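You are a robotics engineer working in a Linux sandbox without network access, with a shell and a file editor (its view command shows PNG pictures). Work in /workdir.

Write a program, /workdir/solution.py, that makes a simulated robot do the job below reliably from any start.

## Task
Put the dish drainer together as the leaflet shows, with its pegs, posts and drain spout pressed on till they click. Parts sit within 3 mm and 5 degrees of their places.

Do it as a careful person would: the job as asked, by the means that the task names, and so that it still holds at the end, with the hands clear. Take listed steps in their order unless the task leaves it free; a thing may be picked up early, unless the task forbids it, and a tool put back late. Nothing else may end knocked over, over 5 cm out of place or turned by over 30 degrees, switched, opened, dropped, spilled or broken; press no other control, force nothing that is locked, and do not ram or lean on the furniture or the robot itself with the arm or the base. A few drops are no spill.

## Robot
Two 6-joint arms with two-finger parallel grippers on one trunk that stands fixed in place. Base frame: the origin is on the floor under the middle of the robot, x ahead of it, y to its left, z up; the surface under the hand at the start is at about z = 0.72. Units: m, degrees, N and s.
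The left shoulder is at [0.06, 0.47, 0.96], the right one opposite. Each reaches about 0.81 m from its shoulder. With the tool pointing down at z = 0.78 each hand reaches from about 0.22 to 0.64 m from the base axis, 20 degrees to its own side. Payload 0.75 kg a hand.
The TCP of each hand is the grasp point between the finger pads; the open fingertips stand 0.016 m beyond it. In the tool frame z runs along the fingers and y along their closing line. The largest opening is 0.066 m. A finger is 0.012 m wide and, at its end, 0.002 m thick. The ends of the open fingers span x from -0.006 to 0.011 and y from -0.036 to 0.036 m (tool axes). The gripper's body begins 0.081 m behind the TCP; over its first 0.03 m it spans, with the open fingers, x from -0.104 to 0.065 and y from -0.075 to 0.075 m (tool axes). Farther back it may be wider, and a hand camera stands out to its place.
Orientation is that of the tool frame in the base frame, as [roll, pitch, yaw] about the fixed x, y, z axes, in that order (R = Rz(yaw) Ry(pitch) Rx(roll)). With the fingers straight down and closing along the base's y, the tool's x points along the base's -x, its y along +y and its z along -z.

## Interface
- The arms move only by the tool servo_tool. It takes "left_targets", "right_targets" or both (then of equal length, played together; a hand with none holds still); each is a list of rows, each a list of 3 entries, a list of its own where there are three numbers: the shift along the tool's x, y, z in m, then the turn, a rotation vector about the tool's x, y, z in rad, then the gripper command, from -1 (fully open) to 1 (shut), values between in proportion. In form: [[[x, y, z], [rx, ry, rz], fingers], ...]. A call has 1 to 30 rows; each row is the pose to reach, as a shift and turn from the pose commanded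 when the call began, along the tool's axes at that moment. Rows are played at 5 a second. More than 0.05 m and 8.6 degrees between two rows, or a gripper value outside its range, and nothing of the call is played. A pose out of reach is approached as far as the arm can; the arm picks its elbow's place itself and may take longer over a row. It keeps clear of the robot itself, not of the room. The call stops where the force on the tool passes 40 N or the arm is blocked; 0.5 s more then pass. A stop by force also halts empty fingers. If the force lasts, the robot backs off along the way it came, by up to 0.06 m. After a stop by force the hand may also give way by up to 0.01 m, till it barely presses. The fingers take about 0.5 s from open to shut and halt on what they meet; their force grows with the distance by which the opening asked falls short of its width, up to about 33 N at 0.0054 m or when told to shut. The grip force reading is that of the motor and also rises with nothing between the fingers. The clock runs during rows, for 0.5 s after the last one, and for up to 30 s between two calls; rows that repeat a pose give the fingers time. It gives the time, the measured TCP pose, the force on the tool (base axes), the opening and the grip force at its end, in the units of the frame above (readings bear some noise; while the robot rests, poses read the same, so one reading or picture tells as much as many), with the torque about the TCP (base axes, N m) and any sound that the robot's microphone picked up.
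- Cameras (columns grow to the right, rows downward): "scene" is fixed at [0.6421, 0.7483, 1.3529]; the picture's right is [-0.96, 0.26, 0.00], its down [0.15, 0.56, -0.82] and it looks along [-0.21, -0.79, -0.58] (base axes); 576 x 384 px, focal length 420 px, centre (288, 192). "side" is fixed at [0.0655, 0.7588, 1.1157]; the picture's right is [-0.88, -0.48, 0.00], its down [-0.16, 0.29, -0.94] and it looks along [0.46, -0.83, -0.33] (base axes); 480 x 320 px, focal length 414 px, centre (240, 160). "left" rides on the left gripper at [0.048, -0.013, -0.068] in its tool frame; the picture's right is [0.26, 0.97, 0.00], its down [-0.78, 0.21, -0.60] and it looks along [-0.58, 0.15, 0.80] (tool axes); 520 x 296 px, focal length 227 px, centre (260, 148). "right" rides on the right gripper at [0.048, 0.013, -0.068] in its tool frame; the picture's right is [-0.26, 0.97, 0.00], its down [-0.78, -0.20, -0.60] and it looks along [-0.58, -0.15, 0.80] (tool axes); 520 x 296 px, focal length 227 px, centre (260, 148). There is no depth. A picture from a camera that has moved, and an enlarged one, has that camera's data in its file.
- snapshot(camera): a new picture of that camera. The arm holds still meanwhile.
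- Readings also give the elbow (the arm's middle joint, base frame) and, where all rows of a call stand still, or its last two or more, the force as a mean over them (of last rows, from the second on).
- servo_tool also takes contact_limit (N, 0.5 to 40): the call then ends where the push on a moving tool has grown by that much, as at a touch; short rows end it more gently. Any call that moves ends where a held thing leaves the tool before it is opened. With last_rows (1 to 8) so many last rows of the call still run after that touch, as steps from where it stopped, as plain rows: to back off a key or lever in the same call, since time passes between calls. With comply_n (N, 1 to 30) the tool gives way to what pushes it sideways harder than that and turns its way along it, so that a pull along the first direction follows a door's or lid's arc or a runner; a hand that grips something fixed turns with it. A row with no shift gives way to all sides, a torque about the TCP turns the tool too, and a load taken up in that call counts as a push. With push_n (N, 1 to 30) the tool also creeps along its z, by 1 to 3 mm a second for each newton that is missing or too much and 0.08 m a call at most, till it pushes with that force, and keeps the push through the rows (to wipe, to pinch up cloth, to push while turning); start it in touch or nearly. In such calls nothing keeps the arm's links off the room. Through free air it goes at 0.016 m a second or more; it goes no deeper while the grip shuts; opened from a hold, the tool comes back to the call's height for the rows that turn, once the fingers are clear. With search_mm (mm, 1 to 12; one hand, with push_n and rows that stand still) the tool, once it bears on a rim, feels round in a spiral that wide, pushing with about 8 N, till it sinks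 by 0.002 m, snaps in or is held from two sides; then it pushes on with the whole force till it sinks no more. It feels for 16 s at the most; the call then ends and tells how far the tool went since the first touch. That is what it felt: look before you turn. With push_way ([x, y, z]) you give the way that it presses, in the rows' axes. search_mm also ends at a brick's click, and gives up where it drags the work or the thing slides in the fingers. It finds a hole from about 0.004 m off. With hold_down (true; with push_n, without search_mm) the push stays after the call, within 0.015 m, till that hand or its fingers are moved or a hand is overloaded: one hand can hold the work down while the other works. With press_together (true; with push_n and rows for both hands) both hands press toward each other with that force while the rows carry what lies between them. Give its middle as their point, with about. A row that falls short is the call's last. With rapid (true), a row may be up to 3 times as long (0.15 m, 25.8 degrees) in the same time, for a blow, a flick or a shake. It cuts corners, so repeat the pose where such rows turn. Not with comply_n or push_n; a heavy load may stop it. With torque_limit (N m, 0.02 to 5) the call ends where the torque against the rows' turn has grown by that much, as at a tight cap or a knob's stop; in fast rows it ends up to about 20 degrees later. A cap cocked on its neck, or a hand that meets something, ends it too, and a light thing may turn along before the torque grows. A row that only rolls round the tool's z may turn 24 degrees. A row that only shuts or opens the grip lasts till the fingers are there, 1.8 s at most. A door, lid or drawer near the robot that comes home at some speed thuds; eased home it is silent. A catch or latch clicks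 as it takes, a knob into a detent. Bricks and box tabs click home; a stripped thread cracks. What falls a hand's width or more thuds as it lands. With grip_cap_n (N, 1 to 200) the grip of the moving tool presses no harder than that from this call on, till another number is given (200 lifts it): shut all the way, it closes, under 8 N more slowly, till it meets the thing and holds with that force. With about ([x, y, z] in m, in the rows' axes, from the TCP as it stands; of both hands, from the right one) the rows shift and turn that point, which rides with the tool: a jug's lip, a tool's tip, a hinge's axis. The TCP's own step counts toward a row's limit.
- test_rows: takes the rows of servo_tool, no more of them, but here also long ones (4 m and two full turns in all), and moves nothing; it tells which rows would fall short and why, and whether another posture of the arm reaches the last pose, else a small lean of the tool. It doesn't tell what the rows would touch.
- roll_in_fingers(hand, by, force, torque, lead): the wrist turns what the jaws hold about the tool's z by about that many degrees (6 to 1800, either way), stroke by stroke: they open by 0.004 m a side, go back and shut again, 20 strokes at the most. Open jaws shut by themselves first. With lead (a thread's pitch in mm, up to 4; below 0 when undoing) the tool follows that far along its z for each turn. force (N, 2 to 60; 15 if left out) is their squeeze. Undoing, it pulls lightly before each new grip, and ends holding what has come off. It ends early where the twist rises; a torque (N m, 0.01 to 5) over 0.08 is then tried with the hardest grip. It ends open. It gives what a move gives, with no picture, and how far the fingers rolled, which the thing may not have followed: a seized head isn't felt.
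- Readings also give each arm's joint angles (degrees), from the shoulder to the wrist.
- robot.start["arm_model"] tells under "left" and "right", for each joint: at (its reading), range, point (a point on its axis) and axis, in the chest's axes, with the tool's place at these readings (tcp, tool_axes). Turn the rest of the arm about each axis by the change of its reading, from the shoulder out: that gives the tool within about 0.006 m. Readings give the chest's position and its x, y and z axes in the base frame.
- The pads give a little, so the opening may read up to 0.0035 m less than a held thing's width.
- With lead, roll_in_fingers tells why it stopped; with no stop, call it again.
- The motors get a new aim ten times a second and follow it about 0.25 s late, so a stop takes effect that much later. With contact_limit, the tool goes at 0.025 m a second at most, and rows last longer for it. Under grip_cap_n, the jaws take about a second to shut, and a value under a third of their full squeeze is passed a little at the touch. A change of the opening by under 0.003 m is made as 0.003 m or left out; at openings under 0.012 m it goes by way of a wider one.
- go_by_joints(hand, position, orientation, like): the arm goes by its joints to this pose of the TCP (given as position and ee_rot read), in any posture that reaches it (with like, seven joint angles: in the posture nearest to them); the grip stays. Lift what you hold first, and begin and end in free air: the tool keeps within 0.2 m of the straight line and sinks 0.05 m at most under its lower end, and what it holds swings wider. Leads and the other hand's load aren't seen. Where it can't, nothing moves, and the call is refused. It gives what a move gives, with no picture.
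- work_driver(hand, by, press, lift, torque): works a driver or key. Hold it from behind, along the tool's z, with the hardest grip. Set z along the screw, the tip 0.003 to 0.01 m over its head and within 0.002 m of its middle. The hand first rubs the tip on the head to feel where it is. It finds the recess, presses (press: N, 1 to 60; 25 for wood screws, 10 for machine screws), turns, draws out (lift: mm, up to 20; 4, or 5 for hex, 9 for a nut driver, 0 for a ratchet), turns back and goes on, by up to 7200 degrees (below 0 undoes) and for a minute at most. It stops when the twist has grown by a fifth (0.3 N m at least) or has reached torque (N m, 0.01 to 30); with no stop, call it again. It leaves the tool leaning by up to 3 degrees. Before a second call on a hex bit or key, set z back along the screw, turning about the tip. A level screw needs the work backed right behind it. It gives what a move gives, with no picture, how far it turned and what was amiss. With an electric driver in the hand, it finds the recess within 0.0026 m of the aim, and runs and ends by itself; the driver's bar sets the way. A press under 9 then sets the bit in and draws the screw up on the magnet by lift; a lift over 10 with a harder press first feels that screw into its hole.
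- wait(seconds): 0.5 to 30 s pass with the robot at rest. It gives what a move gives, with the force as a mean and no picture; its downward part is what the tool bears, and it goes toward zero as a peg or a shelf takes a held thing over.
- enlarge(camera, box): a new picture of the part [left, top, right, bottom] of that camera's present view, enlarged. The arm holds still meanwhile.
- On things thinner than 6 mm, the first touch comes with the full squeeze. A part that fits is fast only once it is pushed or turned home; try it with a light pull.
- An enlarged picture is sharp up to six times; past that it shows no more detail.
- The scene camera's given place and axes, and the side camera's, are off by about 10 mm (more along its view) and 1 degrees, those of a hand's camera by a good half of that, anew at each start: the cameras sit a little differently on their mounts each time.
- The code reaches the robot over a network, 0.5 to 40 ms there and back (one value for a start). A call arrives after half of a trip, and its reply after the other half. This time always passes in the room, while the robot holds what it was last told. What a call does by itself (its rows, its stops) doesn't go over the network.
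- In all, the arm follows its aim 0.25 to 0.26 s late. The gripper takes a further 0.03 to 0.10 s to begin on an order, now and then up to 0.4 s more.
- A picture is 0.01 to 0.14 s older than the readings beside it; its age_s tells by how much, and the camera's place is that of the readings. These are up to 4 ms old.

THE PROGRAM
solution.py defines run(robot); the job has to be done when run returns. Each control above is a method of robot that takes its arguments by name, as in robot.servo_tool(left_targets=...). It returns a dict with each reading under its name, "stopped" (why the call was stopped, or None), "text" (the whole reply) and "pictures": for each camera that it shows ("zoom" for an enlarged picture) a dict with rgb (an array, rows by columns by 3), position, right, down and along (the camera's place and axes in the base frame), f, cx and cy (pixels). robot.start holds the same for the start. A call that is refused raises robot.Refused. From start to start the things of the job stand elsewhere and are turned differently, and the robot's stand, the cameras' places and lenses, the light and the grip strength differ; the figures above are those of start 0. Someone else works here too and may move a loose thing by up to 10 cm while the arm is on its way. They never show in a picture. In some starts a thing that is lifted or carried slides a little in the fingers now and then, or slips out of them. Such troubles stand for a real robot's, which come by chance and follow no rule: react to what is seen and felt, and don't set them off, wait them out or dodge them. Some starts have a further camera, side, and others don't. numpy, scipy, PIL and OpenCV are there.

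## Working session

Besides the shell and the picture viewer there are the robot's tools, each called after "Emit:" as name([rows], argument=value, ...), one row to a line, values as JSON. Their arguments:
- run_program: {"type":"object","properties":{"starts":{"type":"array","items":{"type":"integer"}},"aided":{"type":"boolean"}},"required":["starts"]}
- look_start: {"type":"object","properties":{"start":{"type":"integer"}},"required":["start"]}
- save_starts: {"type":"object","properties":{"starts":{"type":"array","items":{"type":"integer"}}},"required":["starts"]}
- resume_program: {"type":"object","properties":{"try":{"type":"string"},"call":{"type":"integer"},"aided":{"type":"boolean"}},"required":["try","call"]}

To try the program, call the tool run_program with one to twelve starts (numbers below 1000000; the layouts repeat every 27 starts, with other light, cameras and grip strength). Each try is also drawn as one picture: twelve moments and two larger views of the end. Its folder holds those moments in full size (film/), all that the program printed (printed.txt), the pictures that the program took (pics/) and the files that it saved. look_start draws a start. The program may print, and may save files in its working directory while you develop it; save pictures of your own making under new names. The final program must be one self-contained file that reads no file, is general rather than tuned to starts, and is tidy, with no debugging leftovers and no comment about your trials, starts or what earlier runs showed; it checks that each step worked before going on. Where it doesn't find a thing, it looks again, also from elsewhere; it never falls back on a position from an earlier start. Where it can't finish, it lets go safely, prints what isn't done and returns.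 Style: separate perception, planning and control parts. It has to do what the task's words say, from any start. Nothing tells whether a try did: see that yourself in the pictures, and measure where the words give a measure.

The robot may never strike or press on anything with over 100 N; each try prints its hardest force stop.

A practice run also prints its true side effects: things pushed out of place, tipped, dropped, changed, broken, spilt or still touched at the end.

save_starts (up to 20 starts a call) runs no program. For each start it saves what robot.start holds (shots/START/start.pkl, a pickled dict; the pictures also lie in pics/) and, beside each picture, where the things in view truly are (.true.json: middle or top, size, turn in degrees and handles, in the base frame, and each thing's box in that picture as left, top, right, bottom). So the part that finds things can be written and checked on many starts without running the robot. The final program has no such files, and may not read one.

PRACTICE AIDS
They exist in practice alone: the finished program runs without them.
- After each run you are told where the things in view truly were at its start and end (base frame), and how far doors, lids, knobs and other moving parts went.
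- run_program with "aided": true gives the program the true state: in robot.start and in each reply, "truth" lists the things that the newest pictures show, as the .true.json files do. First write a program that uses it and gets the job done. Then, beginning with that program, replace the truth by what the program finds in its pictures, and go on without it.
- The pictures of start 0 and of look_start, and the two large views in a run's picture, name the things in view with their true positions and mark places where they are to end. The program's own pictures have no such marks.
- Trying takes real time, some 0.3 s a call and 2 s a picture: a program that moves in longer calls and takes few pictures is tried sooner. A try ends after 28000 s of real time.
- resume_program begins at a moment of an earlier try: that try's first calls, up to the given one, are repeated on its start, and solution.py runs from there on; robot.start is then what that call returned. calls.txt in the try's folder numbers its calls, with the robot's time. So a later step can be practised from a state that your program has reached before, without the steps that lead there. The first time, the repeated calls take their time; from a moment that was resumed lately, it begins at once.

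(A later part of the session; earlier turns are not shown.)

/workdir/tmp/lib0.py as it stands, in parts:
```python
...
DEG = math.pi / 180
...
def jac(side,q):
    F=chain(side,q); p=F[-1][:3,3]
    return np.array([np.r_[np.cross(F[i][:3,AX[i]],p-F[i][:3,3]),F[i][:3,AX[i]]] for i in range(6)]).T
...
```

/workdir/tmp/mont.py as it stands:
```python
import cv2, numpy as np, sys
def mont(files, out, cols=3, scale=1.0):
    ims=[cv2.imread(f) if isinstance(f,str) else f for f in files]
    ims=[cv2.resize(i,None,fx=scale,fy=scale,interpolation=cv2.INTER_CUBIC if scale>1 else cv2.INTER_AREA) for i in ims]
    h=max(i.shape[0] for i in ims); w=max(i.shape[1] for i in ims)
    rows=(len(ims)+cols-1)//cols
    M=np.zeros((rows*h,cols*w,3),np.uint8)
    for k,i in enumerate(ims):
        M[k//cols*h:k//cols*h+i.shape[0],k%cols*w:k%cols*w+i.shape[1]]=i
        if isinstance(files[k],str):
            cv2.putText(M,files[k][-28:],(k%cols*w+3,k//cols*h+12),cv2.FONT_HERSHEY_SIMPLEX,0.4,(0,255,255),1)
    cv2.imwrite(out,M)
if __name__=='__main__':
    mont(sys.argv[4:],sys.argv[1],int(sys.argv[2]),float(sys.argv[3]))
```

```bash
cd /workdir/tmp; python3 - <<'E'
from lib0 import *
import pickle
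np.set_printoptions(precision=2,suppress=True,linewidth=220,floatmode='fixed',sign=' ')
L=pickle.load(open('../runs/006_start3/log.pkl','rb')); q0=L[1][2]
for i,(tag,h,c,q,f,t,tm) in enumerate(L[1:]):
    if tag=='step' and i%2: continue
    print(tag,round((c-q0)[0]/DEG,2),(q-(c if tag in('dither','jump','ease') else q0))/DEG, -jac(h,q).T[:3,:3]@f if tag=='step' and i%4==0 else '')
q=np.array([l[3] for l in L[1:]])/DEG
for j in range(3):
    ps=np.arange(0.04,0.2,0.0002); s=np.abs(np.exp(2j*np.pi*q[:,j][:,None]/ps).mean(0)); print(j,ps[s.argmax()],s.max())
E
```

```text
go 0.0 [-0.20 -0.57  1.04 -0.27  0.04  0.32] 
wait 0.0 [-0.19 -0.43  0.91 -0.25 -0.17  0.23] 
wait 0.0 [-0.18 -0.42  0.88 -0.25 -0.15  0.23] 
wait 0.0 [-0.18 -0.36  0.77 -0.25 -0.10  0.24] 
wait 0.0 [-0.17 -0.32  0.68 -0.25 -0.05  0.25] 
wait 0.0 [-0.18 -0.30  0.66 -0.25 -0.15  0.24] 
wait 0.0 [-0.17 -0.20  0.53 -0.23 -0.12  0.13] 
step 0.16 [-0.08 -0.25  0.60 -0.05  0.05  0.24] [ 0.24 -0.04 -1.55]
step 0.32 [-0.09 -0.12  0.63  0.22  0.18  0.01] 
step 0.48 [ 0.23  0.64  0.16  0.18  1.19  0.35] [ 0.39 -0.46 -1.71]
step 0.64 [ 0.40  0.64  0.26  0.40  0.68  0.61] 
step 0.8 [ 0.63  0.70  0.33  0.40  1.26  0.74] [-0.01  0.26 -0.44]
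step 0.96 [ 0.72  0.97  0.44  0.61  1.47  0.84] 
step 1.12 [ 0.93  1.11  0.55  0.60  1.61  0.95] [-0.38  0.56 -0.57]
step 1.28 [ 1.05  1.23  0.81  0.80  1.62  1.09] 
step 1.44 [ 1.15  1.40  0.78  1.01  1.78  1.09] [ 0.23  0.83  0.08]
step 1.6 [ 1.39  1.66  0.83  0.99  1.96  1.35] 
step 1.76 [ 1.48  1.82  0.94  1.25  2.36  1.83] [-0.30  0.20 -0.54]
step 1.92 [ 1.60  2.02  0.95  1.39  2.65  1.80] 
step 2.08 [ 1.88  2.07  1.32  1.60  2.61  1.99] [ 0.58  0.42 -0.72]
step 2.24 [ 1.96  2.37  1.68  1.74  2.74  2.12] 
step 2.4 [ 2.08  2.46  1.89  1.94  2.63  2.26] [ 0.20  1.46  1.70]
step 2.24 [ 2.09  2.57  1.73  1.97  2.88  2.17] 
step 2.08 [ 2.11  2.51  1.77  1.73  2.60  2.28] [ 0.03 -0.66 -1.10]
step 1.92 [ 2.09  2.49  1.79  1.62  2.42  2.20] 
step 1.76 [ 2.08  2.53  1.53  1.46  1.94  2.24] [-0.60 -0.25  0.44]
step 1.6 [ 1.86  2.48  1.55  1.38  1.98  2.05] 
step 1.44 [ 1.75  2.48  1.18  0.96  2.19  2.03] [ 0.23 -1.09 -0.64]
step 1.28 [ 1.63  2.52  0.64  0.95  2.18  1.91] 
step 1.12 [ 1.48  2.41  0.66  0.70  1.69  1.36] [-0.23 -0.38  0.74]
step 0.96 [ 1.08  2.38  0.60  0.85  1.39  1.00] 
step 0.8 [ 1.06  2.36  0.21  0.47  1.72  0.85] [-0.23 -1.84 -1.16]
step 0.64 [ 0.88  2.31 -0.02  0.46  1.10  0.67] 
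step 0.48 [ 0.78  2.22 -0.17  0.37  1.33  0.61] [-0.32 -0.53  1.45]
step 0.32 [ 0.65  1.69  0.13  0.15  0.98  0.58] 
step 0.16 [ 0.48  1.51  0.18  0.03  0.51  0.56] [ 0.08 -1.07  0.24]
step 0.0 [ 0.30  1.33 -0.10 -0.06  0.37  0.42] 
step -0.16 [ 0.21  1.29 -0.19 -0.43  0.51  0.31] [-0.32 -1.89 -0.87]
step -0.32 [ 0.02  1.24 -0.41 -0.51  0.28  0.15] 
step -0.48 [-0.20  1.14 -0.82 -0.58 -0.00 -0.02] [-0.35 -0.74  0.90]
step -0.64 [-0.33  0.85 -0.74 -0.70 -0.39  0.01] 
step -0.8 [-0.46  0.66 -0.96 -0.72 -0.59 -0.68] [-0.88 -0.17  1.85]
wait -0.8 [-0.54  0.59 -0.88 -0.70 -0.71 -0.77] 
wait -0.8 [-0.56  0.57 -0.88 -0.69 -0.69 -0.79] 
wait -0.8 [-0.58  0.55 -0.93 -0.68 -0.62 -0.81] 
wait -0.8 [-0.57  0.55 -1.01 -0.69 -0.64 -0.81] 
wait -0.8 [-0.62  0.41 -0.94 -0.67 -0.67 -0.86] 
jump 3.0 [-0.32 -0.23 -0.86 -0.44  0.41 -0.66] 
jump 0.0 [-0.07  0.92  0.76 -0.11  0.42  0.29] 
jump 3.0 [-0.30 -0.44 -0.28 -0.32  0.23 -0.59] 
jump 0.0 [-0.28  1.63 -0.35 -0.12  0.72 -0.12] 
jump -3.0 [ 0.31  1.47  0.19 -0.17  0.41  0.47] 
jump 0.0 [-0.08 -0.02 -0.61 -0.32 -0.06 -0.32] 
jump -3.0 [ 0.24  1.27  0.51 -0.03  0.29  0.34] 
jump 0.0 [-0.15  0.20 -1.24  0.01  0.53 -0.44] 
ease 3.0 [-0.03 -0.27 -0.51 -0.69  0.20 -0.18] 
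ease 0.0 [ 0.30  1.51 -0.18 -0.18  0.77  0.18] 
ease 3.0 [-0.36 -0.08 -0.47 -0.44  0.35 -0.20] 
ease 0.0 [ 0.31  1.60 -0.19 -0.07  0.80  0.15] 
ease -3.0 [ 0.38  1.23  0.33 -0.07  0.40  0.21] 
ease 0.0 [-0.23 -0.18 -0.44 -0.33  0.32 -0.27] 
ease -3.0 [ 0.30  1.14  0.31  0.11  0.34  0.51] 
ease 0.0 [-0.21 -0.12 -0.47 -0.30  0.29 -0.36] 
dither 0.14 [-0.09  0.61 -0.21 -0.26  0.40 -0.06] 
dither -0.21 [ 0.13  0.76 -0.57 -0.45  0.63  0.04] 
dither -0.29 [ 0.23  0.75 -0.70 -0.29  0.59  0.37] 
dither -0.31 [ 0.10  0.83 -0.45 -0.25  0.61  0.04] 
dither -1.08 [ 0.04  0.59 -0.29 -0.14 -0.05 -0.09] 
dither 0.85 [-0.02  0.32 -0.25 -0.19  0.14 -0.05] 
dither -0.21 [-0.13  0.55  0.15 -0.34  0.30 -0.11] 
dither -0.03 [-0.14  0.42  0.41 -0.14  0.08 -0.10] 
0 0.12039999999999951 0.3045738655407836
1 0.1397999999999994 0.22236217325706994
2 0.06679999999999983 0.18344106974782148
```

```bash
cd /workdir; ls; ls src exp tmp runs; cat src/a_geom.py
```

```text
exp
pics
runs
shots
solution.py
src
start0
tmp
exp:
collect.py
eng0.py
kin0.py
models0.py
steps.py

runs:
003_start2
004_start2
005_start1
005_start2
006_start3

src:
a_geom.py

tmp:
a.png
b.png
ba.pkl
ba.py
c1.py
err.pkl
err.py
err2.py
fing.py
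fing2.py
lib0.py
mont.py
show.py
import itertools
import math
import re

import cv2
import numpy as np
from scipy import ndimage
from scipy.spatial.transform import Rotation

# =============================================================================
# Geometry: poses are 4 x 4 matrices, lengths are in metres, angles in radians.
# =============================================================================

MM = 1e-3
DEG = math.pi / 180
X, Y, Z = np.eye(3)


def unit(v):
    v = np.asarray(v, float)
    return v / np.maximum(np.linalg.norm(v, axis=-1, keepdims=True), 1e-12)


def norm(v):
    return float(np.linalg.norm(v))


def wrap(angle, period=2 * math.pi):
    return (angle + period / 2) % period - period / 2


def rot(vector):
    """The rotation matrix of a rotation vector."""
    return cv2.Rodrigues(np.asarray(vector, float))[0]


def rotvec(matrix):
    return Rotation.from_matrix(matrix[:3, :3]).as_rotvec()


def pose(position=(0, 0, 0), rotation=None):
    T = np.eye(4)
    T[:3, 3] = position
    if rotation is not None:
        T[:3, :3] = rotation
    return T


def flat_pose(x, y, z, yaw):
    return pose((x, y, z), rot(Z * yaw))


def yaw_of(T):
    return math.atan2(T[1, 0], T[0, 0])


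def inv(T):
    return pose(-T[:3, :3].T @ T[:3, 3], T[:3, :3].T)


def apply(T, points):
    return np.asarray(points, float) @ T[:3, :3].T + T[:3, 3]


def shifted(T, shift):
    return pose(T[:3, 3] + shift, T[:3, :3])


def nudged(T, step):
    """T shifted by step[:3] and turned about its own origin by step[3:], in outer axes."""
    return pose(T[:3, 3] + step[:3], rot(step[3:]) @ T[:3, :3])


def between(A, B):
    """The step that nudges pose A onto pose B."""
    return np.r_[B[:3, 3] - A[:3, 3], rotvec(B[:3, :3] @ A[:3, :3].T)]


def skew(v):
    return np.array([[0, -v[2], v[1]], [v[2], 0, -v[0]], [-v[1], v[0], 0]])


def turn_onto(a, b):
    """The least rotation that takes direction a to direction b."""
    a, b = unit(a), unit(b)
    axis = np.cross(a, b)
    if norm(axis) < 1e-9:
        axis = np.cross(a, X if abs(a[0]) < 0.9 else Y) * 1e-9
    return rot(unit(axis) * math.atan2(norm(np.cross(a, b)), a @ b))


def angle_between(a, b):
    return math.acos(np.clip(unit(a) @ unit(b), -1, 1))
```

```bash
cd /workdir; cat exp/kin0.py; cat exp/eng0.py
```

```text
DOWN = np.diag([-1.0, 1.0, -1.0])
SHOULDER = {"left": np.array([0.06, 0.47, 0.96]), "right": np.array([0.06, -0.47, 0.96])}
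UPPER=np.array([0.05955,0,0.3]); FORE=0.3; HAND=0.19974
def ori(yaw=0,pitch=0,spin=0):
    return rot(Z*yaw*DEG)@rot(-Y*pitch*DEG)@DOWN@rot(Z*spin*DEG)
TOOL=np.array([[0,0,1.],[0,1,0],[-1,0,0]])
def chain(side,q):
    T=pose(SHOULDER[side],rot(Z*q[0])); F=[T]
    for off,ax,a in [((0,0,0),Y,q[1]),(UPPER,Y,q[2]-math.pi/2),((FORE,0,0),X,q[3]),((0,0,0),Y,q[4]),((0,0,0),X,q[5])]:
        T=T@pose(off,rot(ax*a)); F.append(T)
    F.append(T@pose((HAND,0,0),TOOL))
    return F
AX=[2,1,1,0,1,0]
def jac(side,q):
    F=chain(side,q); p=F[-1][:3,3]
    return np.array([np.r_[np.cross(F[i][:3,AX[i]],p-F[i][:3,3]),F[i][:3,AX[i]]] for i in range(6)]).T
def ik(side,T):
    w=T[:3,3]-HAND*T[:3,2]-SHOULDER[side]
    q0=math.atan2(w[1],w[0]); r=math.hypot(w[0],w[1]); d=norm(w); u=norm(UPPER)
    if d>u+FORE-1e-5: return None
    a=math.acos((u*u+d*d-FORE**2)/(2*u*d)); b=math.acos((u*u+FORE**2-d*d)/(2*u*FORE))
    el=math.atan2(w[2],r)+a
    q1=math.atan2(UPPER[2],UPPER[0])-el
    pitch=-(el-(math.pi-b))
    q2=pitch-q1+math.pi/2
    M=(rot(Z*q0)@rot(Y*pitch)).T@T[:3,:3]@TOOL.T
    q4=math.acos(np.clip(M[0,0],-1,1)); q3=math.atan2(M[1,0],-M[2,0]); q5=math.atan2(M[0,1],M[0,2])
    return np.array([q0,q1,q2,q3,q4,q5])
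def readpose(r,h):
    return pose(r[h+'_position'],Rotation.from_euler('xyz',r[h+'_ee_rot'],degrees=True).as_matrix())
def readq(r,h):
    q=np.array(r[h+'_joint angles'])[[0,1,3,4,5,6]]*DEG
    return q*([-1,1,1,-1,1,-1] if h=='left' else 1)
def campose(p):
    R=np.array([p['right'],p['down'],p['along']]).T
    u,_,v=np.linalg.svd(R)
    return pose(p['position'],u@v)
NONE, TEAL, YELLOW, ORANGE, WOOD, WHITE, METAL, GREY, BLACK = range(9)

def frame_along(a,b):
    a,b=np.asarray(a,float),np.asarray(b,float)
    return pose((a+b)/2,turn_onto(Z,b-a))

class Shape:
    def __init__(self):
        self._e=[]; self._s=[]; self.paint=NONE
    def edge(self,p,t,r=0.0):
        p=np.atleast_2d(p); n=len(p)
        self._e.append(np.c_[p*MM,np.broadcast_to(unit(t),(n,3)),np.broadcast_to(r,n)*MM,np.full(n,self.paint)])
    def line(self,a,b,n,ra=0.0,rb=None):
        a,b=np.asarray(a,float),np.asarray(b,float); s=(np.arange(n)+0.5)/max(n,1)
        r=ra+((ra if rb is None else rb)-ra)*s
        for sign in ((1,-1) if ra else (1,)):
            self.edge(a+s[:,None]*(b-a),b-a,sign*r)
    def arc(self,c,u,v,radius,n,r=0.0,span=2*math.pi):
        a=((np.arange(n)+0.5)/n*span)[:,None]
        for sign in ((1,-1) if r else (1,)):
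            self.edge(np.asarray(c)+radius*(np.cos(a)*u+np.sin(a)*v),np.cos(a)*v-np.sin(a)*u,sign*r)
    def ring(self,c,radius,n,axis=Z):
        R=turn_onto(Z,axis); self.arc(c,R[:,0],R[:,1],radius,n)
    def solid(self,T,half,round_):
        self._s.append((pose(T[:3,3]*MM,T[:3,:3]),np.asarray(half,float)*MM,round_,self.paint))
    def rod(self,a,b,r,n=0,rb=None):
        a,b=np.asarray(a,float),np.asarray(b,float)
        if n: self.line(a,b,n,r,rb)
        k=1 if rb is None else 4
        for i in range(k):
            rr=r if rb is None else r+(rb-r)*(i+1)/k
            self.solid(frame_along(a+(b-a)*i/k,a+(b-a)*(i+1)/k),(rr,rr,norm(b-a)/k/2),True)
    def block(self,lo,hi,n=(0,0,0)):
        lo,hi=np.minimum(lo,hi).astype(float),np.maximum(lo,hi).astype(float)
        self.solid(pose((lo+hi)/2),(hi-lo)/2,False)
        for k in range(3):
            if n[k]:
                for pick in itertools.product((lo,hi),repeat=2):
                    a=lo.copy(); i,j=(k+1)%3,(k+2)%3
                    a[i],a[j]=pick[0][i],pick[1][j]; b=a.copy(); b[k]=hi[k]
                    self.line(a,b,n[k])
    def outline(self,hx,hy,z,corner,n,r=0.0):
        for s in (1,-1):
            self.line((corner-hx,s*hy,z),(hx-corner,s*hy,z),n[0],r)
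            self.line((s*hx,corner-hy,z),(s*hx,hy-corner,z),n[1],r)
            for t in (1,-1):
                self.arc((s*(hx-corner),t*(hy-corner),z),s*X,t*Y,corner,n[2],r,math.pi/2)
    def done(self):
        e=np.vstack(self._e)
        self.points,self.tangents,self.radii,self.paints=e[:,:3],e[:,3:6],e[:,6],e[:,7].astype(int)
        self.frames,self.halves,self.round,self.solid_paints=(np.array(c) for c in zip(*self._s))
        self.to_solid=np.array([inv(T) for T in self.frames])
        return self
    def contour(self,eye):
        v=eye-self.points; t=self.tangents
        v=v-t*np.sum(v*t,1,keepdims=True); d=np.linalg.norm(v,axis=1,keepdims=True); v=v/np.maximum(d,1e-9)
        r=self.radii[:,None]; s=np.minimum(np.abs(r)/np.maximum(d,1e-9),1)
        return self.points+np.abs(r)*s*v+r*np.sqrt(1-s*s)*np.cross(t,v)
    def hit(self,eye,rays,shrink=0.0):
        """first t along each ray, and the paint"""
        best=np.full(len(rays),np.inf); paint=np.zeros(len(rays),int)
        c=self.frames[:,:3,3]-eye; reach=np.sum(self.halves**2,1)
        along=c@unit(rays).T
        m,n=np.nonzero(np.sum(c*c,1)[:,None]-along*np.abs(along)<reach[:,None]*1.01+ 2*np.where(np.sum(c*c,1)<reach,reach,0)[:,None])
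        if not len(m): return best,paint
        half=np.maximum(self.halves-shrink,1e-4)
        o=((self.to_solid[:,:3,:3]@eye+self.to_solid[:,:3,3])/half)[m]
        d=np.einsum('kij,kj->ki',self.to_solid[m,:3,:3],rays[n])/half[m]
        d[np.abs(d)<1e-9]=1e-9
        lo,hi=(-np.sign(d)-o)/d,(np.sign(d)-o)/d
        a=np.sum(d[:,:2]**2,1); b=np.sum(o[:,:2]*d[:,:2],1); disc=b*b-a*(np.sum(o[:,:2]**2,1)-1)
        root=np.sign(disc)*np.sqrt(np.abs(disc)); rd=self.round[m]
        lo[rd,:2]=((-b-root)/a)[rd,None]; hi[rd,:2]=((-b+root)/a)[rd,None]
        t=lo.max(1); ok=(t<hi.min(1))&(t>0)
        order=np.nonzero(ok)[0]; order=order[np.argsort(-t[order])]
        best[n[order]]=t[order]; paint[n[order]]=self.solid_paints[m[order]]
        return best,paint

def classify(rgb):
    r,g,b=(rgb[...,k].astype(np.float32)+4 for k in range(3))
    out=np.zeros(r.shape,np.uint8)
    out[np.maximum(np.maximum(r,g),b)<62]=BLACK
    warm=(b<0.62*r)&(g<0.95*r)&(r>45)
    out[warm&(g<0.82*r)]=WOOD
    out[warm&(b<0.42*r)&(g-b>0.62*(r-b))]=YELLOW
    out[warm&(g<0.58*r)&(g-b<0.5*(r-b))]=ORANGE
    out[(r<0.68*g)&(r<0.7*b)]=TEAL
    return out

class Tile:
    def __init__(self,rgb,f,cx,cy):
        self.rgb=rgb; self.f=f; self.centre=np.array([cx,cy])-0.5
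        self.smooth=cv2.GaussianBlur(rgb.astype(np.float32),(0,0),0.7)
        self.size=np.array(rgb.shape[1::-1])
    def project(self,local):
        return local[:,:2]/np.maximum(local[:,2:],1e-3)*self.f+self.centre
    def rays(self,uv):
        return np.c_[(uv-self.centre)/self.f,np.ones(len(uv))]
    def sample(self,uv):
        uv=uv.astype(np.float32)
        return cv2.remap(self.smooth,uv[...,0],uv[...,1],cv2.INTER_LINEAR,borderMode=cv2.BORDER_REPLICATE)

def cast(things,eye,rays,shrink=0.0):
    best=np.full(len(rays),np.inf); paint=np.zeros(len(rays),int)
    for shape,T in things:
        t,p=shape.hit(apply(inv(T),eye),rays@T[:3,:3],shrink)
        nearer=t<best; best[nearer]=t[nearer]; paint[nearer]=p[nearer]
    return best,paint

def measure(tile,C,things,reach,coarse=False,K=3):
    eye=C[:3,3]; P=[];Tn=[];own=[];idx=[];pa=[]
    for k,(shape,T) in enumerate(things):
        P.append(apply(T,shape.contour(apply(inv(T),eye)))); Tn.append(shape.tangents@T[:3,:3].T)
        own.append(np.full(len(P[-1]),k)); idx.append(np.arange(len(P[-1]))); pa.append(shape.paints)
    P,Tn,own,idx,pa=map(np.concatenate,(P,Tn,own,idx,pa))
    L=(P-eye)@C[:3,:3]; uv=tile.project(L)
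    plane=np.cross(unit(L),Tn@C[:3,:3])
    keep=np.nonzero((L[:,2]>0.02)&np.all((uv>3)&(uv<tile.size-4),1)&(np.linalg.norm(plane,axis=1)>0.2))[0]
    keep=keep[cast(things,eye,P[keep]-eye,0.35*MM)[0]>1]
    if len(keep)==0: return None
    P,L,uv,plane,own,idx,pa=(a[keep] for a in (P,L,uv,plane,own,idx,pa))
    n=unit(plane[:,:2]); t=n[:,::-1]*[1,-1]
    off=np.maximum(2.0,tile.f*1.0*MM/L[:,2:])
    sides=[cast(things,eye,tile.rays(uv+s*off*n)@C[:3,:3].T)[1] for s in (-1,1)]
    s=np.arange(-reach-3,reach+4.0)
    grid=uv[:,None]+s[None,:,None]*n[:,None]
    prof=sum(tile.sample(grid+k*t[:,None]) for k in (-1.2,0,1.2))/3
    cls=classify(prof)
    g=np.linalg.norm(prof[:,2:]-prof[:,:-2],axis=2)
    a,b,c=g[:,1:-3],g[:,2:-2],g[:,3:-1]
    level=prof[:,3:-3].max(2)+25
    strength=np.clip((b/level-0.035)/0.15,0,1)*(b>a)*(b>=c)
    strength*=np.all((grid[:,3:-3]>1)&(grid[:,3:-3]<tile.size-2),2)
    seen=(cls[:,1:-5],cls[:,5:-1])
    for want,got in zip(sides,seen):
        want=want[:,None]
        strength*=np.where((want==TEAL)!=(got==TEAL),0.0,1)
        strength*=np.where((want==YELLOW)!=(got==YELLOW),0.2,1)
        strength*=np.where((got==BLACK)&(want!=GREY)&(want!=BLACK),0.0,1)
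    if coarse: strength*=((sides[0]==TEAL)!=(sides[1]==TEAL))[:,None]
    pos=s[3:-3]+np.clip(0.5*(a-c)/np.minimum(a-2*b+c,-1e-6),-.5,.5)
    top=np.argsort(-(strength*(1+0.001*b)),1)[:,:K]
    pos=np.take_along_axis(pos,top,1); strength=np.take_along_axis(strength,top,1)
    grad=np.c_[n,-np.sum(n*L[:,:2],1)/L[:,2]]*tile.f/L[:,2:]@C[:3,:3].T
    return dict(P=P,uv=uv,n=n,own=own,idx=idx,pos=pos,strength=strength,grad=grad,tile=tile)

def assign(m,pred,sigma):
    w=m['strength']*np.exp(-0.5*((m['pos']-pred[:,None])/sigma)**2)
    tot=w.sum(1)
    return (w*m['pos']).sum(1)/np.maximum(tot,1e-12), tot/(tot+0.15)

def fit_cam(tiles,C,things,stages):
    C0=C
    for reach,coarse,sigmas in stages:
        ms=[m for m in (measure(t,C,things,reach,coarse) for t in tiles) if m]
        m={k:np.concatenate([x[k] for x in ms]) for k in ms[0] if k!='tile'}
        J=-np.c_[m['grad'],np.cross(m['P']-C[:3,3],m['grad'])]
        d=np.zeros(6); W0=np.diag(1/np.array([.008]*3+[3*DEG]*3)**2); e0=between(C,C0)
        for sg in sigmas:
            tg,w=assign(m,J@d,sg); w2=w/sg**2/4
            H=(J.T*w2)@J
            d=np.linalg.solve(H+W0,(J.T*w2)@tg+W0@e0)
        C=nudged(C,d)
    return C,ms,H,(w>0.5).mean(),np.sqrt(np.average((tg-J@d)**2,weights=w))

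def draw(ms,scale=1,offs=None):
    out=[]
    for m in ms:
        im=cv2.resize(m['tile'].rgb[:,:,::-1],None,fx=scale,fy=scale,interpolation=cv2.INTER_CUBIC)
        tg,w=assign(m,np.zeros(len(m['uv'])),1.0)
        for p,ww in zip(m['uv'],w):
            cv2.circle(im,tuple(np.round((p+0.5)*scale-0.5).astype(int)),1,(0,255,0) if ww>0.5 else (0,0,255),-1)
        out.append(im)
    return out
```

```bash
cd /workdir; cat exp/models0.py; cat exp/steps.py; cat tmp/ba.py
```

```text
PAR=dict(rimx=103,rimy=160,rimz=32,rimr=1.6,rimc=14,botx=99,boty=156,botz=16,botr=4,floor=15,
 cx=90,cy=147,cbr=11,cbz=34,csr=4,csz=49,
 px=40,py1=-35,py2=-110,pbr=11,pbz=20,psr=4.7,psz=35,
 sx=45,sy0=13,sdy=32,sr=7,sz=29,shr=3.9,shz=28,
 fx=38,fy=-110,fo=32,fz=26,fw=2,fgap=14,
 nx=-45,nz=24,nr=6.3,ny=-181,nbr=9.5,nby=-166,
 hx=45,hr=3.2,hz=88,hb=20,hsr=6,hsl=20,
 gr0=9.5,gz=16,gr1=7.2,gz1=95,
 wr=8,wz=72,wpr=4,wpz=87.5,
 rl=157,rw=10,rh=12.5,rhx=147,rhr=5,
 uw=28,uh=74,ur=1.2,uc=5,ugap=4,urib=22,uribz=68,
 dw=24.5,dt=2,dz=72,dgw=14,dgt=6,dh=92,
 qr0=10.5,qr1=8.5,ql=25,qs=7,
 bx0=-18,bx1=70,by0=-112,by1=112,bz=8,
 kx=62,ky=66,kz=8,kr=7,ksz=22)
def tray(p):
    s=Shape(); s.paint=TEAL; fl=p['floor']
    s.outline(p['rimx'],p['rimy'],p['rimz'],p['rimc'],(24,38,4),p['rimr'])
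    s.outline(p['botx'],p['boty'],p['botz'],p['rimc']-3,(16,26,3),p['botr'])
    hx,hy,top=p['rimx']+p['rimr'],p['rimy']+p['rimr'],p['rimz']+p['rimr']*0.7; c=p['rimc']+p['rimr']; lo=17
    e=0.5
    s.block((-hx+2,-hy+c,lo),(hx-2,hy-c,fl)); s.block((-hx+c,-hy+2,lo),(hx-c,hy-2,fl))
    s.block((-hx+6,-hy+6,lo-3),(hx-6,hy-6,fl))
    for a in (1,-1):
        s.block((a*(hx-e),-hy+c,lo),(a*(hx-2*p['rimr']+e),hy-c,top)); s.block((-hx+c,a*(hy-e),lo),(hx-c,a*(hy-2*p['rimr']+e),top))
        s.block((a*(hx-e),-hy+c,lo),(a*(hx-6),hy-c,top-10)); s.block((-hx+c,a*(hy-e),lo),(hx-c,a*(hy-6),top-10))
        for b in (1,-1):
            s.rod((a*(hx-c),b*(hy-c),lo),(a*(hx-c),b*(hy-c),min(top,p['cbz'])-1),c-1)
            x,y=a*p['cx'],b*p['cy']
            s.rod((x,y,fl),(x,y,p['cbz']),p['cbr'],3); s.ring((x,y,p['cbz']),p['cbr'],16)
            s.rod((x,y,p['cbz']),(x,y,p['csz']),p['csr'],4); s.ring((x,y,p['csz']),p['csr']-0.4,10)
        for k in range(4):
            x,y=a*p['sx'],p['sy0']+k*p['sdy']
            s.rod((x,y,fl),(x,y,p['sz']),p['sr'],3); s.ring((x,y,p['sz']),p['sr']-0.2,12); s.ring((x,y,p['sz']),p['shr'],10); s.ring((x,y,fl),p['sr'],10)
        x,y,o,w=p['fx'],p['fy'],p['fo'],p['fw']
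        s.block((x-o,y+a*o,fl),(x+o,y+a*(o-w),p['fz']),(10,0,0))
        for b in (1,-1):
            s.block((x+b*o,y+a*o,fl),(x+b*(o-w),y+a*p['fgap'],p['fz']),(0,3,0))
    for x,y in ((p['px'],p['py1']),(-p['px'],p['py1']),(-p['px'],p['py2'])):
        s.rod((x,y,fl),(x,y,p['pbz']),p['pbr'],1); s.ring((x,y,p['pbz']),p['pbr']-0.2,16);s.ring((x,y,fl),p['pbr'],12)
        s.rod((x,y,p['pbz']),(x,y,p['psz']),p['psr'],4); s.ring((x,y,p['psz']),p['psr']-0.4,10)
    x,z=p['nx'],p['nz']
    s.rod((x,-hy+1,z),(x,p['nby'],z),p['nbr'],2); s.ring((x,p['nby'],z),p['nbr'],16,Y)
    s.rod((x,p['nby'],z),(x,p['ny'],z),p['nr'],5); s.ring((x,p['ny'],z),p['nr']-0.4,14,Y)
    return s.done()
def hoop(p):
    s=Shape(); s.paint=METAL; x,z,b,r=p['hx'],p['hz'],p['hb'],p['hr']
    for a in (1,-1):
        s.rod((a*x,0,0),(a*x,0,z-b),r,16)
        s.arc((a*(x-b),0,z-b),a*X,Z,b,7,r,math.pi/2)
        pts=[(a*(x-b+b*math.cos(t)),0,z-b+b*math.sin(t)) for t in np.linspace(0,math.pi/2,5)]
        for u,v in zip(pts,pts[1:]): s.rod(u,v,r-0.3)
    s.rod((b-x,0,z),(x-b,0,z),r)
    s.paint=GREY
    s.rod((-p['hsl'],0,z),(p['hsl'],0,z),p['hsr'],12)
    for a in (1,-1): s.ring((a*p['hsl'],0,z),p['hsr']-0.3,14,X)
    return s.done()
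def peg(p):
    s=Shape(); s.paint=YELLOW
    s.rod((0,0,0),(0,0,p['gz']),p['gr0'],4); s.ring((0,0,0),p['gr0']-0.2,18)
    s.rod((0,0,p['gz']),(0,0,p['gz1']),p['gr0'],20,p['gr1'])
    s.arc((0,0,p['gz1']),X,Y,p['gr1']-(100-p['gz1']),14,100-p['gz1'])
    s.rod((0,0,p['gz1']),(0,0,98.3),p['gr1']-1.6);s.rod((0,0,p['gz1']),(0,0,99.8),p['gr1']-4)
    return s.done()
def post(p):
    s=Shape(); s.paint=WHITE
    s.rod((0,0,0),(0,0,p['wz']),p['wr'],20); s.ring((0,0,0),p['wr']-0.2,18); s.ring((0,0,p['wz']),p['wr']-0.2,18)
    s.rod((0,0,p['wz']),(0,0,p['wpz']),p['wpr'],4); s.ring((0,0,p['wpz']),p['wpr']-0.4,12)
    return s.done()
def rail(p):
    s=Shape(); s.paint=METAL
    s.block((-p['rl'],-p['rw'],0),(p['rl'],p['rw'],p['rh']),(40,5,2))
    for a in (1,-1): s.ring((a*p['rhx'],0,p['rh']),p['rhr'],16)
    return s.done()
def cup(p):
    s=Shape(); s.paint=WHITE; w,h,r,c=p['uw'],p['uh'],p['ur'],p['uc']
    s.outline(w-r,w-r,h,c-r,(10,10,2),r); s.outline(w,w,0,c,(8,8,1))
    for a in (1,-1):
        s.block((a*w,c-w,0),(a*(w-2*r),w-c,h)); s.block((c-w,a*w,0),(w-c,a*(w-2*r),h))
        for b in (1,-1):
            s.line((a*(w-c),b*(w-c),0),(a*(w-c),b*(w-c),h),10,c)
            s.rod((a*(w-c),b*(w-c),0),(a*(w-c),b*(w-c),h-4),c)
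            s.block((a*(p['ugap']-1),b*w-b,2),(a*(p['ugap']+1),b*p['urib'],p['uribz']),(1,2,8))
    s.block((2-w,2-w,0),(w-2,w-2,3))
    return s.done()
def divider(p):
    s=Shape(); s.paint=ORANGE
    s.block((-p['dt'],-p['dw'],0),(p['dt'],p['dw'],p['dz']),(1,10,14))
    s.block((-p['dgt'],-p['dgw'],p['dz']),(p['dgt'],p['dgw'],p['dh']),(3,8,5))
    return s.done()
def spout(p):
    s=Shape(); s.paint=GREY
    s.rod((p['qs'],0,0),(p['ql'],0,0),p['qr0'],8); s.rod((-p['ql'],0,0),(p['qs'],0,0),p['qr1'],12)
    s.ring((p['ql'],0,0),p['qr0']-0.2,20,X); s.ring((p['qs'],0,0),p['qr0']-0.2,16,X); s.ring((-p['ql'],0,0),p['qr1']-0.2,20,X)
    return s.done()
def pegboard(p):
    s=Shape(); s.paint=WOOD
    s.block((p['bx0'],p['by0'],0),(p['bx1'],p['by1'],p['bz']),(12,26,1)); return s.done()
def hoopboard(p):
    s=Shape(); s.paint=WOOD
    s.block((-p['kx'],-p['ky'],0),(p['kx'],p['ky'],p['kz']),(16,18,1))
    for a in (1,-1):
        for k in range(4):
            c=(a*p['hx'],32*k-48)
            s.rod((*c,p['kz']),(*c,p['ksz']),p['kr'],3); s.ring((*c,p['ksz']),p['kr'],10)
    return s.done()
BUILD=dict(tray=tray,hoop=hoop,peg=peg,post=post,rail=rail,cup=cup,divider=divider,spout=spout,pegboard=pegboard,hoopboard=hoopboard)
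def world_from_truth(tr):
    W=[]
    for t in tr:
        k=[k for k in ('hoop','peg','post','rail','cup','divider','spout') if k in t['name']][0]
        x,y,z=t['centre']; yaw=t['yaw']*DEG
        if k in('hoop','peg','post','divider'): T=flat_pose(x,y,0.728,0)
        elif k=='spout': T=pose((x,y,0.7298),rot(Z*(yaw+math.pi))@rot(-Y*3*DEG))
        else: T=flat_pose(x,y,0.72,yaw+(math.pi/2 if k=='cup' else 0))
        W.append([k,T])
        if k=='divider': off=np.array([x-0.4,y-0.28,0])
    W.append(['pegboard',pose(off+[0.534,-0.37,0.72])]); W.append(['hoopboard',pose(off+[0.54,0.232,0.72])])
    W.append(['tray',pose(off+[0.49,-0.05,0.72])])
    return W
def tiles_of(p):
    return [Tile(p['rgb'][j*296:(j+1)*296,i*520:(i+1)*520],453.72,p['cx']-i*520,p['cy']-j*296) for j in range(2) for i in range(2)]
import pickle
np.set_printoptions(precision=2,suppress=True,linewidth=200)
def run(robot):
    st={'r':robot.start}; LOG=[]
    cmd={h:ik(h,readpose(robot.start,h)) for h in ('left','right')}
    def play(h,qs,g=-1,tag='',**kw):
        C=inv(chain(h,cmd[h])[-1]); rows=[]
        for q in qs:
            d=C@chain(h,q)[-1]; rows.append([list(d[:3,3]),list(rotvec(d)),g])
        r=robot.servo_tool(**{h+'_targets':rows},**kw); cmd[h]=qs[-1]
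        LOG.append((tag,h,cmd[h],ik(h,readpose(r,h)),r[h+'_ft_force'],r[h+'_ft_torque'],r['time']))
        if r['stopped'] or 'short' in r['text']: print(r['stopped'],r['text'])
    def go(h,q,tag='go'):
        n=int(np.abs(q-cmd[h]).max()/DEG/3)+1
        play(h,[cmd[h]+(q-cmd[h])*k/n for k in range(1,n+1)],tag=tag)
    def wait(h,s):
        r=robot.wait(seconds=s); LOG.append(('wait',h,cmd[h],ik(h,readpose(r,h)),r[h+'_ft_force'],r[h+'_ft_torque'],r['time']))
    go('left',ik('left',pose([0.35,0.45,1.0],ori())))
    h='right'; q0=ik(h,pose([0.48,-0.1,0.92],ori(40,15)))
    go(h,q0)
    for s in (0.5,0.5,1,2,4,8): wait(h,s)
    for k in list(range(1,31))+list(range(29,-11,-1)): play(h,[q0+k*0.08*DEG],tag='step')
    for s in (0.5,0.5,1,2,4): wait(h,s)
    for a in (3,0,3,0,-3,0,-3,0): go(h,q0+a*DEG,'jump')
    for a in (3,0,3,0,-3,0,-3,0):
        q=q0+a*DEG; play(h,[cmd[h]+(q-cmd[h])*k for k in (.3,.6,.8,.92,1)],tag='ease')
    rng=np.random.default_rng(1)
    for k in range(8):
        q=q0+rng.normal(0,0.4,6)*DEG; b=np.array([.3,.7,.5,.4,.4,.4])*DEG
        play(h,[q+b*a for a in (1.8,-1.7,1.55,-1.4,1.3,-1.2,1.1,-1,.9,-.8,.6,-.4,0)],tag='dither')
    pickle.dump(LOG,open('log.pkl','wb'))
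    go('right',ik('right',pose([0.42,-0.07,0.95],ori(90,60,0))))
    go('left',ik('left',pose([0.42,0.20,1.0],ori(-90,50,0))))
    robot.snapshot(camera='left');robot.snapshot(camera='scene')
    for y in (0.12,0.06,0.03,0.0,-0.02,-0.04,-0.06):
        T=pose([0.42,y,0.95],ori(-90,60,0))
        d=inv(chain('left',cmd['left'])[-1])@T
        print(y,robot.test_rows(left_targets=[[list(d[:3,3]),list(rotvec(d)),-1]])['text'])
from lib0 import *
from mont import mont
import pickle,time,sys
np.set_printoptions(precision=1,suppress=True,linewidth=200)
par,out=pickle.load(open('ba.pkl','rb'))
par={**PAR,**par}; FIX=[]
exec(sys.argv[2]) if len(sys.argv)>2 else 0
D={}
for st in out:
    L,M,tr=pickle.load(open(f'../runs/005_start{st}/log.pkl','rb')); D[st]=L[1:]
names=list(PAR)
for reach,sigmas in eval(sys.argv[1]):
    S={k:f(par) for k,f in BUILD.items()}
    dS={k:[] for k in S}
    for j,nm in enumerate(names):
        p2=dict(par); p2[nm]+=0.01
        for k,f in BUILD.items():
            if "'"+nm+"'" not in __import__('inspect').getsource(f): continue
            dS[k].append((j,f(p2)))
    col=len(names); oc={}; cc={}
    for st in out:
        for i in range(len(out[st]['W'])): oc[st,i]=col; col+=6
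        for i in range(len(D[st])): cc[st,i]=col; col+=6
    blocks=[]
    for st in out:
        W=out[st]['W']; th=[(S[k],T) for k,T in W]
        for i,l in enumerate(D[st]):
            C=out[st]['Cs'][i]
            ms=[m for m in (measure(t,C,th,reach) for t in tiles_of(l['pic'])) if m]
            m={k:np.concatenate([x[k] for x in ms]) for k in ms[0] if k!='tile'}
            ok=m['strength'].max(1)>0; m={k:v[ok] for k,v in m.items()}
            J=np.zeros((len(m['P']),len(names)+6*len(W)+6))
            J[:,-6:]=-np.c_[m['grad'],np.cross(m['P']-C[:3,3],m['grad'])]
            for o,(k,T) in enumerate(W):
                sel=np.nonzero(m['own']==o)[0]
                if not len(sel): continue
                g=m['grad'][sel]; c0=len(names)+6*o
                J[sel,c0:c0+6]=np.c_[g,np.cross(m['P'][sel]-T[:3,3],g)]
                eye=apply(inv(T),C[:3,3])
                for j,s2 in dS[k]:
                    J[sel,j]=np.sum((apply(T,s2.contour(eye)[m['idx'][sel]])-m['P'][sel])*g,1)/0.01
            cols=np.r_[np.arange(len(names)),oc[st,0]+np.arange(6*len(W)),cc[st,i]+np.arange(6)]
            blocks.append((m,J.astype(np.float32),cols))
    w0=np.zeros(col); e0=np.zeros(col); w0[:len(names)]=[1e8 if n in FIX else 1 for n in names]
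    for st in out:
        for i,(k,T) in enumerate(out[st]['W']):
            sg=np.full(6,1e-6)
            if k in('tray','rail','cup'): sg[[0,1,5]]=[2e-3,2e-3,0.02]
            if k=='spout': sg[:]=[2e-3]*3+[.03]*3
            w0[oc[st,i]:oc[st,i]+6]=1/sg**2
        for i,l in enumerate(D[st]):
            w0[cc[st,i]:cc[st,i]+6]=1/np.array([.008]*3+[3*DEG]*3)**2; e0[cc[st,i]:cc[st,i]+6]=between(out[st]['Cs'][i],campose(l['pic']))
    d=np.zeros(col)
    for sg in sigmas:
        H=np.diag(w0); b=w0*e0; stat=[]
        for m,J,cols in blocks:
            J=J.astype(float)
            pr=J@d[cols]; tg,w=assign(m,pr,sg); w2=w/sg**2/4
            H[np.ix_(cols,cols)]+=(J.T*w2)@J; b[cols]+=(J.T*w2)@tg
            stat.append(((w>0.5).sum(),(w>0.5).mean(),np.sqrt(np.average((tg-pr)**2,weights=w))))
        d=np.linalg.solve(H,b)
    for j,nm in enumerate(names): par[nm]+=d[j]
    for st in out:
        for i,w in enumerate(out[st]['W']): w[1]=nudged(w[1],d[oc[st,i]:oc[st,i]+6])
        for i in range(len(D[st])): out[st]['Cs'][i]=nudged(out[st]['Cs'][i],d[cc[st,i]:cc[st,i]+6])
    print(reach,np.mean(stat,0).round(3).tolist())
print(np.round(np.array(stat)[:,1]*100).astype(int))
print({k:round(float(v),2) for k,v in par.items()})
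for st in out:
    for k,T in out[st]['W']:
        if k in('tray','rail','cup','spout'): print(st,k,T[:3,3]*1000,round(yaw_of(T)/DEG,2))
pickle.dump((par,out),open('ba.pkl','wb'))
```

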